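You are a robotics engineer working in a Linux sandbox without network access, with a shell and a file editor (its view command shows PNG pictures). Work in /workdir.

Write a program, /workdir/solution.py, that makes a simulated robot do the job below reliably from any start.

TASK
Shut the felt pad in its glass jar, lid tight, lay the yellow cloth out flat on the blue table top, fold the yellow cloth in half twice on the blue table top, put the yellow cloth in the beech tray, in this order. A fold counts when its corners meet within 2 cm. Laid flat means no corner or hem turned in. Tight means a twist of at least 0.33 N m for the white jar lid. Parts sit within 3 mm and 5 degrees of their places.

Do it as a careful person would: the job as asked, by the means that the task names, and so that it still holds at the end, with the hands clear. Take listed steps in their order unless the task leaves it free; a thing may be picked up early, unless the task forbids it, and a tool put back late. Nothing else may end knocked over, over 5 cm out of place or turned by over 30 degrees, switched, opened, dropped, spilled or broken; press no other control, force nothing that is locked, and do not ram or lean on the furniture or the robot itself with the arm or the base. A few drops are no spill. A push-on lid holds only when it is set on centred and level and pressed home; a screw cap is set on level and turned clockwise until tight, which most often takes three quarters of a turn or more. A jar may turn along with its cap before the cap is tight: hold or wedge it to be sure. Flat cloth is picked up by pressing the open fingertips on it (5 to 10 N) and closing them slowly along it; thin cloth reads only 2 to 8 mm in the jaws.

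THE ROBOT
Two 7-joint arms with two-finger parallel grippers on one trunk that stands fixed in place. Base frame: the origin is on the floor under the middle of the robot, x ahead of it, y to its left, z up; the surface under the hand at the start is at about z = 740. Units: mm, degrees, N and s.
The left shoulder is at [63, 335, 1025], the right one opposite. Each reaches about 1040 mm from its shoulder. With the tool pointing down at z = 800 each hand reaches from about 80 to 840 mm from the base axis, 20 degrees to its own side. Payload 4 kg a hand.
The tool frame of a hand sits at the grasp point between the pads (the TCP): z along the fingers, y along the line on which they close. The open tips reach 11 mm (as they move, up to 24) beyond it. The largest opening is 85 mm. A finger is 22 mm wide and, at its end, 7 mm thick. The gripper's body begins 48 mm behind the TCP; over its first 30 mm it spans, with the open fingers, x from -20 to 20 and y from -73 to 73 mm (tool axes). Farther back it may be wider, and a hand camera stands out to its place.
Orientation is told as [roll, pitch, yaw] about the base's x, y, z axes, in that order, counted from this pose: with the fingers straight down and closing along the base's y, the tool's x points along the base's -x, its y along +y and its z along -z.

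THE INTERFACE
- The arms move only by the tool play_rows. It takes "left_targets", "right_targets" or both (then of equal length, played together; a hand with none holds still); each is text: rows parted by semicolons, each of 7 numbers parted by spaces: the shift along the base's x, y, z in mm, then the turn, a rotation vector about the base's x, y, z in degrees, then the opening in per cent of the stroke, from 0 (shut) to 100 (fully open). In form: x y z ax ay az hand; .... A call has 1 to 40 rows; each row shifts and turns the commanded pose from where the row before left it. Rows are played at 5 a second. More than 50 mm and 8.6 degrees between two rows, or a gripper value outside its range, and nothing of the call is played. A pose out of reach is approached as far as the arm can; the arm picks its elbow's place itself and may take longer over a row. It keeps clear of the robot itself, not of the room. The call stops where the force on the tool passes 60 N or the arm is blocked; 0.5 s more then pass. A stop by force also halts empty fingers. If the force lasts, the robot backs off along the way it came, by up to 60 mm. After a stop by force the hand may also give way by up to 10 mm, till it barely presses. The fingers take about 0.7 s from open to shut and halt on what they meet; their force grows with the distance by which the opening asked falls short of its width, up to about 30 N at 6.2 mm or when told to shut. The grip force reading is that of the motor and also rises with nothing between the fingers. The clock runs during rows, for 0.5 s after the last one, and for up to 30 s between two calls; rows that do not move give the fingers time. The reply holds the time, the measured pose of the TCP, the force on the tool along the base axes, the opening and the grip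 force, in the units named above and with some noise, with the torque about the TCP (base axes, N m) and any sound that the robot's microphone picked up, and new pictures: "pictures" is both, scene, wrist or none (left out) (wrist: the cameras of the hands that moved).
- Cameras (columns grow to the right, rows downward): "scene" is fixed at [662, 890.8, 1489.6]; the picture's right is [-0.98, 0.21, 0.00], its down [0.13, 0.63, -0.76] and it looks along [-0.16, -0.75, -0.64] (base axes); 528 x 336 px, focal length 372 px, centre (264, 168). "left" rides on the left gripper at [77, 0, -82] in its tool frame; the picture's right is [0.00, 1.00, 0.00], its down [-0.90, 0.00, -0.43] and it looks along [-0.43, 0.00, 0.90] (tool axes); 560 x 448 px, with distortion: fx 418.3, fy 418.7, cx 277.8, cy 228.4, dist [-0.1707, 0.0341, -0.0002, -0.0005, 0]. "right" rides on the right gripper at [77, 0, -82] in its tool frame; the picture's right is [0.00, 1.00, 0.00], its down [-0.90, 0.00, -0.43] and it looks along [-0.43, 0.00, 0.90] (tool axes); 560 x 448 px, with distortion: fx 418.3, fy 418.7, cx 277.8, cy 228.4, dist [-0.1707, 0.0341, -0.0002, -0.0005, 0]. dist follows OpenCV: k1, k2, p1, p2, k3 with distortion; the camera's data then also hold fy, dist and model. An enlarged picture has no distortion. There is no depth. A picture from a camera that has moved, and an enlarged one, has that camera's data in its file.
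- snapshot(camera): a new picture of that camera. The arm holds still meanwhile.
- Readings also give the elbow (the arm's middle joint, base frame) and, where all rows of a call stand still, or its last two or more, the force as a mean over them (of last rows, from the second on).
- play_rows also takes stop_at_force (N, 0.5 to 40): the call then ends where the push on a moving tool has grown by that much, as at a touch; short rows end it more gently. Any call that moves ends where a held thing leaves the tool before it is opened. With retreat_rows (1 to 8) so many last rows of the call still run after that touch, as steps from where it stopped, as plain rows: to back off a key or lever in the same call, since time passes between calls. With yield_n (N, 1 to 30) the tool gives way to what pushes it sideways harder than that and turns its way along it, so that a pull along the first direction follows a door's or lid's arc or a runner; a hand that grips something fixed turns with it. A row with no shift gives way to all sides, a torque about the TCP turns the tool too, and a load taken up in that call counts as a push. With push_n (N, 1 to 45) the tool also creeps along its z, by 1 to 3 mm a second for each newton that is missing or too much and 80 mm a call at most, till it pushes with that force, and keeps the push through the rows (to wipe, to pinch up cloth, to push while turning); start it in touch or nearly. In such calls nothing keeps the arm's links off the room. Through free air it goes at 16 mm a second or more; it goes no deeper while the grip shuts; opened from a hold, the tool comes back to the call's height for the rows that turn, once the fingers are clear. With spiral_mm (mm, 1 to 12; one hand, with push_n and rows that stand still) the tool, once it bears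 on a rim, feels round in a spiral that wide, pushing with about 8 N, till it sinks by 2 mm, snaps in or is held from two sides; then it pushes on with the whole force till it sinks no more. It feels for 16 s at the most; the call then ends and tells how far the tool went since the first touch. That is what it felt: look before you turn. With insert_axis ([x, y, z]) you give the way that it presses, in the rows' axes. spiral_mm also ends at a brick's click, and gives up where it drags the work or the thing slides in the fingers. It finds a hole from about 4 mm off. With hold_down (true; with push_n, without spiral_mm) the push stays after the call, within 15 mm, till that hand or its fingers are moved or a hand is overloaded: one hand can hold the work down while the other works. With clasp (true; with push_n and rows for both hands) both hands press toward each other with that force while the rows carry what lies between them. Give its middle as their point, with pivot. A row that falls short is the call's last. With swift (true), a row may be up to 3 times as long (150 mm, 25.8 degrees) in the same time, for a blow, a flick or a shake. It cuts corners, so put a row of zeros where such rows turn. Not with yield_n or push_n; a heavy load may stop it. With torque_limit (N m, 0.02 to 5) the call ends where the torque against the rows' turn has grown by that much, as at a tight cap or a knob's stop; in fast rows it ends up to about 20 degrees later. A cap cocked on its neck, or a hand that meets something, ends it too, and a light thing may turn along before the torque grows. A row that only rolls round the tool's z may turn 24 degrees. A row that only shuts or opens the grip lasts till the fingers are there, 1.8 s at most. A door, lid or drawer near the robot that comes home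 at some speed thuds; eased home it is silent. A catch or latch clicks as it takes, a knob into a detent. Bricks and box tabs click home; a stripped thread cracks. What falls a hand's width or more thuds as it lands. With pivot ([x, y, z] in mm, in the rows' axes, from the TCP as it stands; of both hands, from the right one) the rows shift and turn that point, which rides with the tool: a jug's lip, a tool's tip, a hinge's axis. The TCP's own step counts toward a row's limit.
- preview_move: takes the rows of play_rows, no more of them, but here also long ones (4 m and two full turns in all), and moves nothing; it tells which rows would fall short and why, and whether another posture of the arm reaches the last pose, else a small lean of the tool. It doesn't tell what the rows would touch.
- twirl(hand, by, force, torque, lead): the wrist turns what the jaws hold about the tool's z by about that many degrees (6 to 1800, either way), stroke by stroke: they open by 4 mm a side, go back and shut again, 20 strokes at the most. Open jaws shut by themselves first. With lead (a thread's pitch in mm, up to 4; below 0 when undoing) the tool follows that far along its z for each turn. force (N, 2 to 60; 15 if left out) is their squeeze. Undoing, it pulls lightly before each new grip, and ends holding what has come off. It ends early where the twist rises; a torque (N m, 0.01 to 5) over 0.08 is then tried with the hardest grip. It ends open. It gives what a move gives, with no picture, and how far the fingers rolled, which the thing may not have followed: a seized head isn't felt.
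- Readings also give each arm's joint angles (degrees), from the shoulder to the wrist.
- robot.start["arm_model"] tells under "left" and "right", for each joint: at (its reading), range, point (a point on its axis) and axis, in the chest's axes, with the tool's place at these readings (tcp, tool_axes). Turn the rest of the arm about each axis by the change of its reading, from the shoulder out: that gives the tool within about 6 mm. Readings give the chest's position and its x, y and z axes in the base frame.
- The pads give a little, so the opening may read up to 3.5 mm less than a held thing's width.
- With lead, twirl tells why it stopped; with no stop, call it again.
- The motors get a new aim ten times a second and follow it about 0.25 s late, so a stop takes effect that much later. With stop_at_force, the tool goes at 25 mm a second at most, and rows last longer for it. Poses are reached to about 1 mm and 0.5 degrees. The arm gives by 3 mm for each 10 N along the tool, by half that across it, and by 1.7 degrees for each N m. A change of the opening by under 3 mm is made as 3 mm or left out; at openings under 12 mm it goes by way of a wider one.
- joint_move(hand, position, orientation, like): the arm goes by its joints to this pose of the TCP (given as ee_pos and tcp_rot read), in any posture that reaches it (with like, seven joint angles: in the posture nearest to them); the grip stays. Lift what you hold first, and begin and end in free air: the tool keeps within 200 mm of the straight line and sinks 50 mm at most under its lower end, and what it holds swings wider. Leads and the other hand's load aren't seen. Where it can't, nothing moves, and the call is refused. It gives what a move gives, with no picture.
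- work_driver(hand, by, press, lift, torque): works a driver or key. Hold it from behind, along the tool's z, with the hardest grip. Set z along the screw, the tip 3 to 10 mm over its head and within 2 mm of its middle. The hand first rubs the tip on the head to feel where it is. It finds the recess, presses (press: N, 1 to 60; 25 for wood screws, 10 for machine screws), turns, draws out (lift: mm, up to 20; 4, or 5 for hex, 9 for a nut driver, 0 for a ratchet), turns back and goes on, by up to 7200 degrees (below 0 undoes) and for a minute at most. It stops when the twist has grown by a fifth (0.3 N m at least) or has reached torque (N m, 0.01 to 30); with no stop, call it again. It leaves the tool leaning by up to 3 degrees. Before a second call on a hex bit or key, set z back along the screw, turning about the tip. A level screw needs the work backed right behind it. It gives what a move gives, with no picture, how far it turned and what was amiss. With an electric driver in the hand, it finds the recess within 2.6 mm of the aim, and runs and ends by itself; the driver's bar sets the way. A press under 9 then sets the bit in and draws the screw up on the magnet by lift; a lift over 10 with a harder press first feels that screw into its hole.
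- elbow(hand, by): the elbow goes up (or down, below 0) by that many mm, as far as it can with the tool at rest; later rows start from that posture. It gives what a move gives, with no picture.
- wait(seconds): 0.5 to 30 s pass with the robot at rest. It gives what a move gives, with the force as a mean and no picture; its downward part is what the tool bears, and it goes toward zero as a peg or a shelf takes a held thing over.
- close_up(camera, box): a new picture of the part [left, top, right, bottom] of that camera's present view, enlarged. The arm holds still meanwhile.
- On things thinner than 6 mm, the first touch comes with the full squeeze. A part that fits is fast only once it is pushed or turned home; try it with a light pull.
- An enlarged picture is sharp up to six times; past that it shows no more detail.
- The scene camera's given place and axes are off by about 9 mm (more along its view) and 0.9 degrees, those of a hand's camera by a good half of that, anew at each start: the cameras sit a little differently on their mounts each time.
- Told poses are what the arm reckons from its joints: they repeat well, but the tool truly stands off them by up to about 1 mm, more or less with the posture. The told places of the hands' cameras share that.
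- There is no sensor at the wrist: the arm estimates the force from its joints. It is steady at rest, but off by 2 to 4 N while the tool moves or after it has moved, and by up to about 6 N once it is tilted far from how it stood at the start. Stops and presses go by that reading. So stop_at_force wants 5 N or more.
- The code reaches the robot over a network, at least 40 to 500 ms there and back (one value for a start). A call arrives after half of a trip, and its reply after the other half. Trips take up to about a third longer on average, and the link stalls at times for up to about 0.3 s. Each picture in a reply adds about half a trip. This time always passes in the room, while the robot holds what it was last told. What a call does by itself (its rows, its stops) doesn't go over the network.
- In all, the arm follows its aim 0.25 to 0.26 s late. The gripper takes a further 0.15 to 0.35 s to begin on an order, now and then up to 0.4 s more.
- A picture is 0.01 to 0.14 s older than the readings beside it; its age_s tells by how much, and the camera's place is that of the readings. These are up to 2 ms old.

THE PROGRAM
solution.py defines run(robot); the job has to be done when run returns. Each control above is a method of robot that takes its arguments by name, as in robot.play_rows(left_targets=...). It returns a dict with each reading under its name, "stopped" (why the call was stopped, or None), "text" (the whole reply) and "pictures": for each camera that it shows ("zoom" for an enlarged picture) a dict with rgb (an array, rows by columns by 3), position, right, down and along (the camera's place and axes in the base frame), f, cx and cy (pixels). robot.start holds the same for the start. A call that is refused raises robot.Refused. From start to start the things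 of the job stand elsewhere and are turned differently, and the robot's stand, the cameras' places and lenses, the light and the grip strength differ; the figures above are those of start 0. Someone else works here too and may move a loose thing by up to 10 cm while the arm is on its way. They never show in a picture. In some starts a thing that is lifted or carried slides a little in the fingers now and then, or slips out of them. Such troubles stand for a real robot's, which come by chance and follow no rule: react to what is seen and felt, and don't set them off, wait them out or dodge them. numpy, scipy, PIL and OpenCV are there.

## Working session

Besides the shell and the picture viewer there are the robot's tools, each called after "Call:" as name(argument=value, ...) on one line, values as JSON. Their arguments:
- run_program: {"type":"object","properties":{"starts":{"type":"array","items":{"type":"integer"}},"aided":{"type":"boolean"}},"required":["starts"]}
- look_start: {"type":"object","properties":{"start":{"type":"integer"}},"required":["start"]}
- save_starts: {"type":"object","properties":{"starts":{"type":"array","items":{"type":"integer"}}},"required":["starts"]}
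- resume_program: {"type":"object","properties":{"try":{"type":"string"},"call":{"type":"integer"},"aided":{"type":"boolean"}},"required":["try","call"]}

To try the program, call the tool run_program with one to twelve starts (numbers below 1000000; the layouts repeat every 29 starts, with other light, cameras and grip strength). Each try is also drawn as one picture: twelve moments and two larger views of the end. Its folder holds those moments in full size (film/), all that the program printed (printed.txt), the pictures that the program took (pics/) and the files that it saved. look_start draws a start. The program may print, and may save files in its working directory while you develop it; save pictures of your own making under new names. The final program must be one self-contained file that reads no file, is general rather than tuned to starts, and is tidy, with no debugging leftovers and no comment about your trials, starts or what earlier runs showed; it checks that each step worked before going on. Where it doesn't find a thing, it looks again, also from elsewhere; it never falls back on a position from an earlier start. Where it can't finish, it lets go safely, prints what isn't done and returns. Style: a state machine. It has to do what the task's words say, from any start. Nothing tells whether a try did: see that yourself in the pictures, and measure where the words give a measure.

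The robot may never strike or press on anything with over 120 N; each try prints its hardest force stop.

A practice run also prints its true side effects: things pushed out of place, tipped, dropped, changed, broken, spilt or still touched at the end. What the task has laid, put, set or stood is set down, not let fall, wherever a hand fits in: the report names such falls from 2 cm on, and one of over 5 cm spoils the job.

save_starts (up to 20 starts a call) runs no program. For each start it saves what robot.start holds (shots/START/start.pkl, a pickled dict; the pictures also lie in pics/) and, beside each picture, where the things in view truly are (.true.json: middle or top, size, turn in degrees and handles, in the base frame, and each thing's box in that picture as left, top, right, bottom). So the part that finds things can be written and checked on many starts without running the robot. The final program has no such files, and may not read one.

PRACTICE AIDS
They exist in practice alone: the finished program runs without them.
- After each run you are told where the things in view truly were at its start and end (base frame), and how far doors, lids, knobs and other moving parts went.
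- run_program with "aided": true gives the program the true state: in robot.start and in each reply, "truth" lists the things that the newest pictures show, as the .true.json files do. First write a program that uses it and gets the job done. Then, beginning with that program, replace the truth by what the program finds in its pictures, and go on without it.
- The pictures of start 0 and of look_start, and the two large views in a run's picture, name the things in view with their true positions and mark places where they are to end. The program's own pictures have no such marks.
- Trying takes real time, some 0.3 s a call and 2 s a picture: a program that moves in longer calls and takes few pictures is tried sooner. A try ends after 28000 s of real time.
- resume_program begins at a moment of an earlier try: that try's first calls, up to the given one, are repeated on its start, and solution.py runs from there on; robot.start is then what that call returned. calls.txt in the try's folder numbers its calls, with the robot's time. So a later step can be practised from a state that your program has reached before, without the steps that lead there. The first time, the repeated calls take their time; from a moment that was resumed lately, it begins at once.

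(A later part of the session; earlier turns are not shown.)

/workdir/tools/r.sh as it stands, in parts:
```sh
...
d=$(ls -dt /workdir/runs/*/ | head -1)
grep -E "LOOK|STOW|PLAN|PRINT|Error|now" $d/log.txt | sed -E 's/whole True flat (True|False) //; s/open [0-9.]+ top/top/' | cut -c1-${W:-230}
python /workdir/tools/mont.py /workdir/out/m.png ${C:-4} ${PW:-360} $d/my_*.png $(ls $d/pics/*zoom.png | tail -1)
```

```bash
cd /workdir && for s in 355 102; do grep -B5 -A2 "passed its limit" runs/062_start$s/log.txt | sed -E 's/Mz[-0-9.]+ //g; s/ +/ /g' | cut -c1-250 | head -12; echo; done; cat src/f_jar.py
```

```text
[262] 638.8s 4r press<gather {'push_n': 8.0} |l [484.9 295. 763.4] h89 l[0 0] F[ 0.6 -0.6 8.8] gap 50.8/2 |r [482.5 -60.9 763.2] h-88 l[0 0] F[ 0.5 -0.6 8.9] gap 50.4/1
[263] 641.7s 8r gather<pinch {'push_n': 9.0} |l [467. 294.3 766.9] h90 l[0 0] F[ 0.9 0.2 10.4] gap 12.8/3 |r [465.8 -61.4 766.9] h-88 l[0 0] F[ 1.3 -0.1 8.7] gap 13.6/1
[264] 648.5s 6r clamp<pinch |l [467.1 294.7 768.1] h89 l[0 0] F[ 1.3 -1. 1.1] gap 5.6/22 |r [464.7 -61.3 768.1] h-88 l[0 0] F[-0.2 0.9 0.7] gap 6.4/11
[265] 650.7s 4r squeeze<clamp |r [463.8 -61.9 769.4] h-88 l[0 0] F[0. 0.4 1.5] gap 5.2/35
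[266] 651.8s 10r follow<lay_down |l [465.9 294.1 769.2] h89 l[0 0] F[ 1.8 -0.8 1.6] gap 6.0/22 |r [464.1 -61.3 772.7] h-88 l[0 0] F[1.6 1. 3.1] gap 5.2/35
 ! stops so far: 1, the hardest at 60 N | stopped in row 2 (left hand): the force on the tool passed its limit at 60 N (the readings are from after the stop); the commanded pose is now the measured one
PRINT flatten: stopped in row 2 (left hand): the force on the tool passed its limit at 60 N (the readings are from after the stop); the commanded pose is now the measured one
[267] 652.8s 1r let_go<make_safe {'stop_at_force': 7.0} |l [465.6 293.9 767.6] h89 l[0 0] F[-0.1 0.1 3. ] gap 5.6/22
 ! stops so far: 1, the hardest at 60 N

[195] 500.9s 19r follow<lay_down |l [539.9 744.6 806.7] h45 l[-17 34] F[ 2.2 0.7 -0.7] gap 2.2/36 |r [312.7 516.4 805.9] h75 l[-23 56] F[ 0.8 -1.4 0.4] gap 1.4/38
[196] 504.3s 9r follow<lay_down |l [518.4 765.1 770.1] h45 l[8 8] F[-1.1 -0.1 0.5] gap 2.2/37 |r [288. 528.1 769.6] h76 l[12 46] F[ 1.1 -1.4 -0.6] gap 1.4/37
[197] 505.9s 4r release<lay_down {'push_n': 4.0} |l [518.3 765.3 768.1] h45 l[8 9] F[-1.5 -1. 3.4] gap 2.2/37 |r [287.7 529. 765.7] h76 l[12 47] F[ 0.3 -0.5 4.7] gap 1.4/37
[198] 508.2s 8r release<lay_down {'push_n': 4.0} |l [500.8 782.6 764.2] h45 l[8 8] F[-0.4 0.2 3.2] gap 50.0/0 |r [264.7 537.6 762.4] h75 l[13 47] F[ 2.2 -0.5 4.2] gap 50.4/0
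[199] 509.6s 4r release<lay_down {'push_n': 6.0} |l [501.9 788.2 764.2] h45 l[8 8] F[1.6 1.1 3.6] gap 50.0/0 |r [261.3 535.6 762.3] h75 l[13 47] F[ 0.2 -1.2 1.8] gap 50.4/1
 ! stops so far: 1, the hardest at 60 N | stopped in row 4 (right hand): the force on the tool passed its limit at 60 N (the readings are from after the stop); the commanded pose is now the measured one
[200] 511.7s 3r release<lay_down |l [502.2 788.3 833.1] h45 l[8 8] F[0.4 0.3 1.7] gap 50.0/0 |r [260.4 537.3 831.8] h75 l[13 47] F[-0.2 -1.7 -0.5] gap 50.0/0
 ! stops so far: 1, the hardest at 60 N



# ---------------------------------------------------------------- the jar

ON_RIM = TOP + 76.0  # the TCP's level when the lid that it holds sits level on the jar
ON_LID = TOP + 73.0  # and for gripping the lid once it is screwed down


class JarWork:
    """One hand, the worker, moves the round things; the other holds the jar while its lid is tightened."""

    def __init__(self, cell):
        self.cell, self.arms = cell, cell.arms
        self.hand = cell.nearer(np.mean(list(cell.places.values()), axis=0))

    def grips(self, disc, xy, tilts, z=None):
        """The best pose for the worker on a round thing at xy, leaning only about the line on which the fingers close."""
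        way = azimuth(self.hand, xy)
        offers = [Pose(at(xy, (z or disc.grip) + 11.0 * abs(ray(tilt)[1]) * (disc is LID)), way + spin_by,
                       ray(way + spin_by) * tilt, 3.0 * abs(tilt) + abs(spin_by) / 30.0)
                  for spin_by in range(-135, 136, 15) for tilt in tilts]
        return self.cell.table((disc,), cloth=True).first(self.hand, offers, opening(disc))

    def take(self, disc, tilts=(0.0,)):
        """Grips the thing, after a last look from just above it."""
        cell, side = self.cell, self.hand
        for _ in range(4):
            pose = self.grips(disc, cell.places[disc], tilts)
            if pose is None or not cell.travel({side: pose.raised(95.0)}, pictures="wrist"):
                raise Trouble(f"the {disc.name} can't be gripped where it is")
            if cell.spot(disc, cell.view(side)) > 8.0:
                continue
            pose = replace(pose, p=at(cell.places[disc], pose.p[2]))
            self.arms.go({side: [Step(pose.raised(TOP + disc.height + 28.0 - pose.p[2]), opening(disc), rows=3), Step(rows=2)]},
                         pictures="wrist")
            if cell.spot(disc, cell.view(side)) < 7.0:
                break
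        else:
            raise Trouble(f"the {disc.name} does not keep still")
        if self.arms.play({side: [Step(pose, speed=100.0)]}, stop_at_force=8.0) or self.arms.pose(side).p[2] > pose.p[2] + 2.5:
            raise Trouble(f"the fingers met something on the way to the {disc.name}")
        self.arms.play({side: [Step(gap=disc.squeeze, rows=5, ramp=True), Step(rows=2)]})
        self.check_hold(disc)

    def check_hold(self, disc):
        if not disc.squeeze + 1.0 < self.arms.gap(self.hand) < 2.0 * disc.radius + 4.0 or (
                self.arms.gap(self.hand) < 1.5 * disc.radius):
            raise Trouble(f"the {disc.name} is not in the fingers")

    def heights(self, disc, points):
        """How far the thing has to be lifted at each of the points to clear the others."""
        things = self.cell.table((disc,), cloth=True).things
        near = cdist(points, things[:, :2]) < things[:, 3] + disc.radius + 22.0
        return np.where(near, things[:, 2] - TOP + 14.0, 8.0).max(1, initial=8.0)

    def carry(self, disc, goal, pictures="none"):
        """Takes the held thing to the goal, no higher than it has to be."""
        side, start = self.hand, self.arms.pose(self.hand)
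        parts = np.linspace(0.0, 1.0, 2 + int(norm(goal.p[:2] - start.p[:2]) / 22.0))
        points = start.p[:2] + parts[:, None] * (goal.p[:2] - start.p[:2])
        lifts = ndimage.maximum_filter1d(self.heights(disc, points), 3)
        steps = []
        for part, xy, lift in zip(parts, points, lifts):
            heading = azimuth(side, xy) + spin(side, start) + part * (spin(side, goal) - spin(side, start))
            steps.append(Step(Pose(at(xy, start.p[2] + lift), heading, turned(start.lean, heading - start.heading)), speed=150.0))
        self.arms.go({side: steps + [Step(goal, speed=150.0), Step(rows=2)]}, pictures=pictures)
        self.check_hold(disc)

    def set_down(self, disc, xy):
        """Carries the held thing to xy and stands it on the top."""
        side, held = self.hand, self.arms.pose(self.hand)
        goal = self.grips(disc, xy, (held.lean @ ray(held.heading),))
        if goal is None:
            raise Trouble(f"the {disc.name} can't be set down")
        self.carry(disc, goal.raised(8.0))
        self.arms.play({side: [Step(goal.raised(-1.5), speed=60.0)]}, stop_at_force=6.0)
        self.cell.places[disc] = xy
        self.release(disc)

    def release(self, disc):
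        self.arms.play({self.hand: [Step(gap=opening(disc), rows=5, ramp=True), Step(rows=1),
                                    Step(self.arms.pose(self.hand).raised(95.0), speed=150.0)]})

    def spots(self, disc, wish):
        """Free places on the top for the thing, in the order of the wish, and of the way there being low and short."""
        cell, here = self.cell, self.cell.places[disc]
        things = cell.table((disc,), cloth=True).things
        spots = cell.top.grid(20.0, -disc.radius - 10.0).reshape(-1, 2)
        room = (cdist(spots, things[:, :2]) - things[:, 3]).min(1, initial=500.0) - disc.radius
        spots = spots[(room > 28.0) & np.array([cell.tray.margin(xy) < 0.0 for xy in spots])]
        climbs = [self.heights(disc, np.linspace(here, xy, 12)[2:]).max() for xy in spots]
        return spots[np.argsort([wish(xy) + 0.3 * norm(xy - here) + 4.0 * climb for xy, climb in zip(spots, climbs)])]

    def move(self, disc, fits, wish=lambda xy: 0.0):
        """Moves the thing to the best free place that fits. Tells whether there was one."""
        pose = self.grips(disc, self.cell.places[disc], TILTS)
        if pose is None:
            return False
        tilt = pose.lean @ ray(pose.heading)
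        xy = next((xy for xy in self.spots(disc, wish) if fits(xy) and self.grips(disc, xy, (tilt,))), None)
        if xy is None:
            return False
        self.take(disc, (tilt,))
        self.set_down(disc, xy)
        return True

    def fetch(self, disc):
        """Brings the thing to where it can be gripped from straight above, if it isn't there. Tells whether it is now."""
        def upright(xy):
            return self.grips(disc, xy, (0.0,)) is not None

        return upright(self.cell.places[disc]) or self.move(disc, upright, lambda xy: 8.0 * strain(self.hand, xy))

    def holding(self, xy):
        """Poses for tightening a jar at xy: the worker's on the lid, and the other hand's round the glass; or None."""
        holder, way = OTHER[self.hand], azimuth(OTHER[self.hand], xy)
        if strain(self.hand, xy) > 6.0 or strain(holder, xy) > 66.0 or self.cell.top.local(xy)[1] > self.cell.top.half[1] - 135.0:
            return None
        table = self.cell.table(tuple(self.cell.places), cloth=True)
        for off in (0.0, 12.0, -12.0, 24.0, -24.0, 36.0, -36.0, 48.0, -48.0):
            heading = way + off
            hold = Pose(at(xy - 6.0 * ray(heading), TOP + 32.0), heading, ray(heading) * 71.0)
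            turns = [Pose(at(xy, ON_LID), heading + k) for k in (-24.0, 0.0, 24.0)]
            way_in = [hold, hold.shifted(-35.0 * hold.axes[:, 2]), backed_off(hold), backed_off(hold).raised(110.0)]
            (holds, low), (_, high) = table.possible(holder, way_in, STROKE), table.possible(self.hand, turns, STROKE)
            if len(holds) == len(way_in) and len(high) == len(turns) and arm_gaps(low, high, tips=False).min() > 0.0:
                return turns[1], hold
        return None

    def stand_jar(self, jar):
        """Sees to it that the jar stands where both hands can work on it. Tells whether it does."""
        return bool(self.holding(self.cell.places[jar])) or self.move(jar, self.holding)

    def bring_over_jar(self, disc, z, spin_by):
        """Carries the held thing to just short of the jar, looks where that stands, and returns the pose over it."""
        cell, side = self.cell, self.hand
        way = azimuth(side, cell.places[JAR])
        offers = [Pose(at(cell.places[JAR] - 85.0 * ray(way + turn), disc.grip + 16.0), way + turn, cost=abs(turn - spin_by))
                  for turn in range(-135, 136, 15)]
        table = cell.table((disc,), cloth=True)
        peek = next(filter(None, (table.first(side, [pose.raised(lift) for pose in offers
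                                                     if self.heights(disc, pose.p[None, :2])[0] <= lift + 16.0], 2.0 * disc.radius)
                                  for lift in (0.0, 60.0, 90.0))), None)
        if peek is None:
            raise Trouble("there is no room beside the jar")
        self.carry(disc, peek, pictures="wrist")
        xy, score = find_disc(cell.view(side), JAR, cell.top, cell.places[JAR], 22.0, least=0.4)
        if score < SHOWN[JAR]:
            self.give_up(disc, "the jar is not where it was")
        cell.places[JAR] = xy
        over = replace(peek, p=at(cell.places[JAR], z))
        self.arms.go({side: [Step(peek.raised(max(0.0, disc.grip + 72.0 - peek.p[2])), speed=150.0),
                             Step(over.raised(max(disc.grip + 72.0, peek.p[2]) - z), speed=150.0), Step(rows=2)]}, pictures="wrist")
        return over

    def give_up(self, disc, why):
        """Stands the held thing on the top again, well away from the jar."""
        side, jar = self.hand, self.cell.places[JAR]
        self.cell.places[disc] = self.arms.pose(side).p[:2]
        spots = self.spots(disc, lambda xy: 8.0 * strain(side, xy) + 2.0 * max(0.0, 165.0 - norm(xy - jar)))
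        self.set_down(disc, next(xy for xy in spots if self.grips(disc, xy, (0.0,))))
        raise Trouble(why)

    def pad_is_in(self):
        places = self.cell.places
        return norm(places[PAD] - places[JAR]) < 16.0

    def put_pad_in(self):
        """The fingers are too wide for the jar's mouth, so they let go of the pad at the rim."""
        cell, side = self.cell, self.hand
        self.take(PAD)
        over = self.bring_over_jar(PAD, TOP + 83.0, 0.0)
        if find_disc(cell.view(side), JAR, cell.top, cell.places[JAR], 4.0)[1] < 0.4 * SHOWN[JAR]:
            self.give_up(PAD, "the jar is not under the pad")
        self.arms.play({side: [Step(over, speed=100.0)]}, stop_at_force=6.0)
        self.arms.play({side: [Step(gap=46.0, rows=4, ramp=True), Step(rows=2), Step(self.arms.pose(side).raised(60.0))]})
        cell.places[PAD] = cell.places[JAR]
        view = cell.look(side, at(cell.places[JAR], JAR.level), 240.0)
        cell.spot(JAR, view)
        cell.spot(PAD, view)

    def screw_lid_on(self):
        """Sets the lid on level and turns it clockwise till the jar turns along."""
        cell, arms, side = self.cell, self.arms, self.hand
        self.take(LID)
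        over = self.bring_over_jar(LID, ON_RIM, 90.0)
        touched = arms.play({side: [Step(over.raised(-5.0), speed=60.0)]}, stop_at_force=6.0)
        if arms.pose(side).p[2] > ON_RIM + 2.0:
            arms.play({side: [Step(rows=3)]}, push_n=8.0, spiral_mm=4.0)
        if not touched or arms.pose(side).p[2] > ON_RIM + 2.5:
            arms.go({side: [Step(over.raised(25.0), speed=100.0)]})
            self.give_up(LID, "the lid did not sit level on the jar")
        cell.places = {SHUT_JAR: cell.places[JAR]}
        way, left_to_turn = azimuth(side, over.p), 430.0
        while left_to_turn > 20.0:
            pose = arms.pose(side)
            turn = min(left_to_turn, spin(side, pose) + 140.0)
            stopped = arms.play({side: [Step(replace(pose, heading=pose.heading - turn))]}, push_n=10.0, torque_limit=0.45)
            left_to_turn = 0.0 if stopped else left_to_turn - turn
            if left_to_turn > 20.0:
                again = Pose(at(arms.pose(side).p, ON_LID + 1.0), way + min(140.0, left_to_turn - 130.0))
                arms.play({side: [Step(gap=74.0, rows=4, ramp=True), Step(rows=1)]})
                arms.go({side: [Step(again), Step(gap=0.0, rows=4, ramp=True), Step(rows=2)]})
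        self.release(LID)

    def tighten(self, twist):
        """Turns the lid stroke by stroke, with the jar held, till it resists. Tells whether it does."""
        cell, arms, side, holder = self.cell, self.arms, self.hand, OTHER[self.hand]
        on_lid, hold = self.holding(cell.places[SHUT_JAR])
        before, over = cell.places[SHUT_JAR], on_lid.raised(130.0)
        cell.retire()
        arms.swing(holder, backed_off(hold).raised(110.0))
        try:
            arms.go({holder: [Step(backed_off(hold), STROKE, speed=150.0)]})
            arms.go({side: cell.top.way(side, arms.pose(side), over.shifted(at(-40.0 * ray(over.heading), 0.0))) + [Step(rows=2)]})
            if cell.spot(SHUT_JAR, cell.view(side)) > 12.0:
                raise Trouble("the jar has been moved")
            on_lid, hold = (pose.shifted(at(cell.places[SHUT_JAR] - before, 0.0)) for pose in (on_lid, hold))
            if arms.play({holder: [Step(hold, speed=100.0)]}, stop_at_force=9.0):
                raise Trouble("the holding hand met something")
            arms.play({holder: [Step(gap=0.0, rows=6, ramp=True), Step(rows=2)]})
            if not 52.0 < arms.gap(holder) < 62.0:
                raise Trouble("the jar is not in the holding hand")
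            return self.strokes(on_lid, twist)
        finally:
            arms.play({side: [Step(gap=STROKE, rows=4, ramp=True), Step(cell.top.clear(side, arms.pose(side)), speed=150.0)]})
            cell.retire([side])
            arms.play({holder: [Step(gap=STROKE, rows=5, ramp=True), Step(rows=1), Step(backed_off(hold), speed=100.0),
                                Step(backed_off(hold).raised(110.0))]})
            arms.swing(holder, cell.top.rest(holder))

    def strokes(self, on_lid, twist):
        """The lid is tight when two strokes in a row meet this twist at once."""
        arms, side = self.arms, self.hand
        first, last = (replace(on_lid, heading=on_lid.heading + turn) for turn in (22.0, -22.0))
        arms.go({side: [Step(first.raised(130.0), 74.0), Step(first.raised(25.0))]})
        if arms.play({side: [Step(first, speed=100.0)]}, stop_at_force=8.0):
            raise Trouble("the fingers met something on the way to the lid")
        firm = 0
        for _ in range(14):
            arms.play({side: [Step(gap=0.0, rows=4, ramp=True), Step(rows=3)]})
            self.check_hold(LID)
            stopped = arms.play({side: [Step(last, rows=14)]}, torque_limit=twist) or ""
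            firm = firm + 1 if "torque" in stopped and abs(wrap(arms.pose(side).heading - first.heading)) < 14.0 else 0
            if firm == 2:
                return True
            arms.go({side: [Step(gap=74.0, rows=4, ramp=True), Step(rows=1), Step(first)]})
        return False

    def park(self):
        """Stands the shut jar at the left end of the top, out of the cloth's way."""
        top = self.cell.top

        def at_end(xy):
            return top.local(xy)[0] < 55.0 - top.half[0]

        if at_end(self.cell.places[SHUT_JAR]):
            return True
        for tilt in TILTS[::2]:
            xy = next((xy for xy in self.spots(SHUT_JAR, lambda xy: -0.5 * abs(top.local(xy)[1]))
                       if at_end(xy) and self.grips(SHUT_JAR, xy, (tilt,))), None)
            if xy is not None and self.grips(SHUT_JAR, self.cell.places[SHUT_JAR], (tilt,)):
                self.take(SHUT_JAR, (tilt,))
                self.set_down(SHUT_JAR, xy)
                return True
        return False


TILTS = (0.0, 5.0, 10.0, 15.0, 20.0, 25.0, 30.0, 35.0, 40.0)


def opening(disc):
    return min(2.0 * disc.radius + 20.0, STROKE)


def backed_off(pose):
    return pose.shifted(-70.0 * pose.axes[:, 2])
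```

```bash
cd /workdir && for f in runs/0[2-6]*/log.txt; do n=$(grep -c "passed its limit" $f); if [ $n -gt 0 ]; then echo $f $(grep -o "hardest at [0-9]* N" $f | tail -1) $(grep -B1 "^ *! .*passed its limit" $f | grep -o "[0-9]r [a-z_<]*" | tr '\n' ' '); fi; done; ls -d runs/0[2-6]* | wc -l
```

```text
runs/022_start6/log.txt hardest at 62 N 4r mid_fold<main
runs/027_start0/log.txt hardest at 60 N 5r follow<lay_down
runs/062_start102/log.txt hardest at 60 N 4r release<lay_down
runs/062_start355/log.txt hardest at 60 N 0r follow<lay_down
139
```

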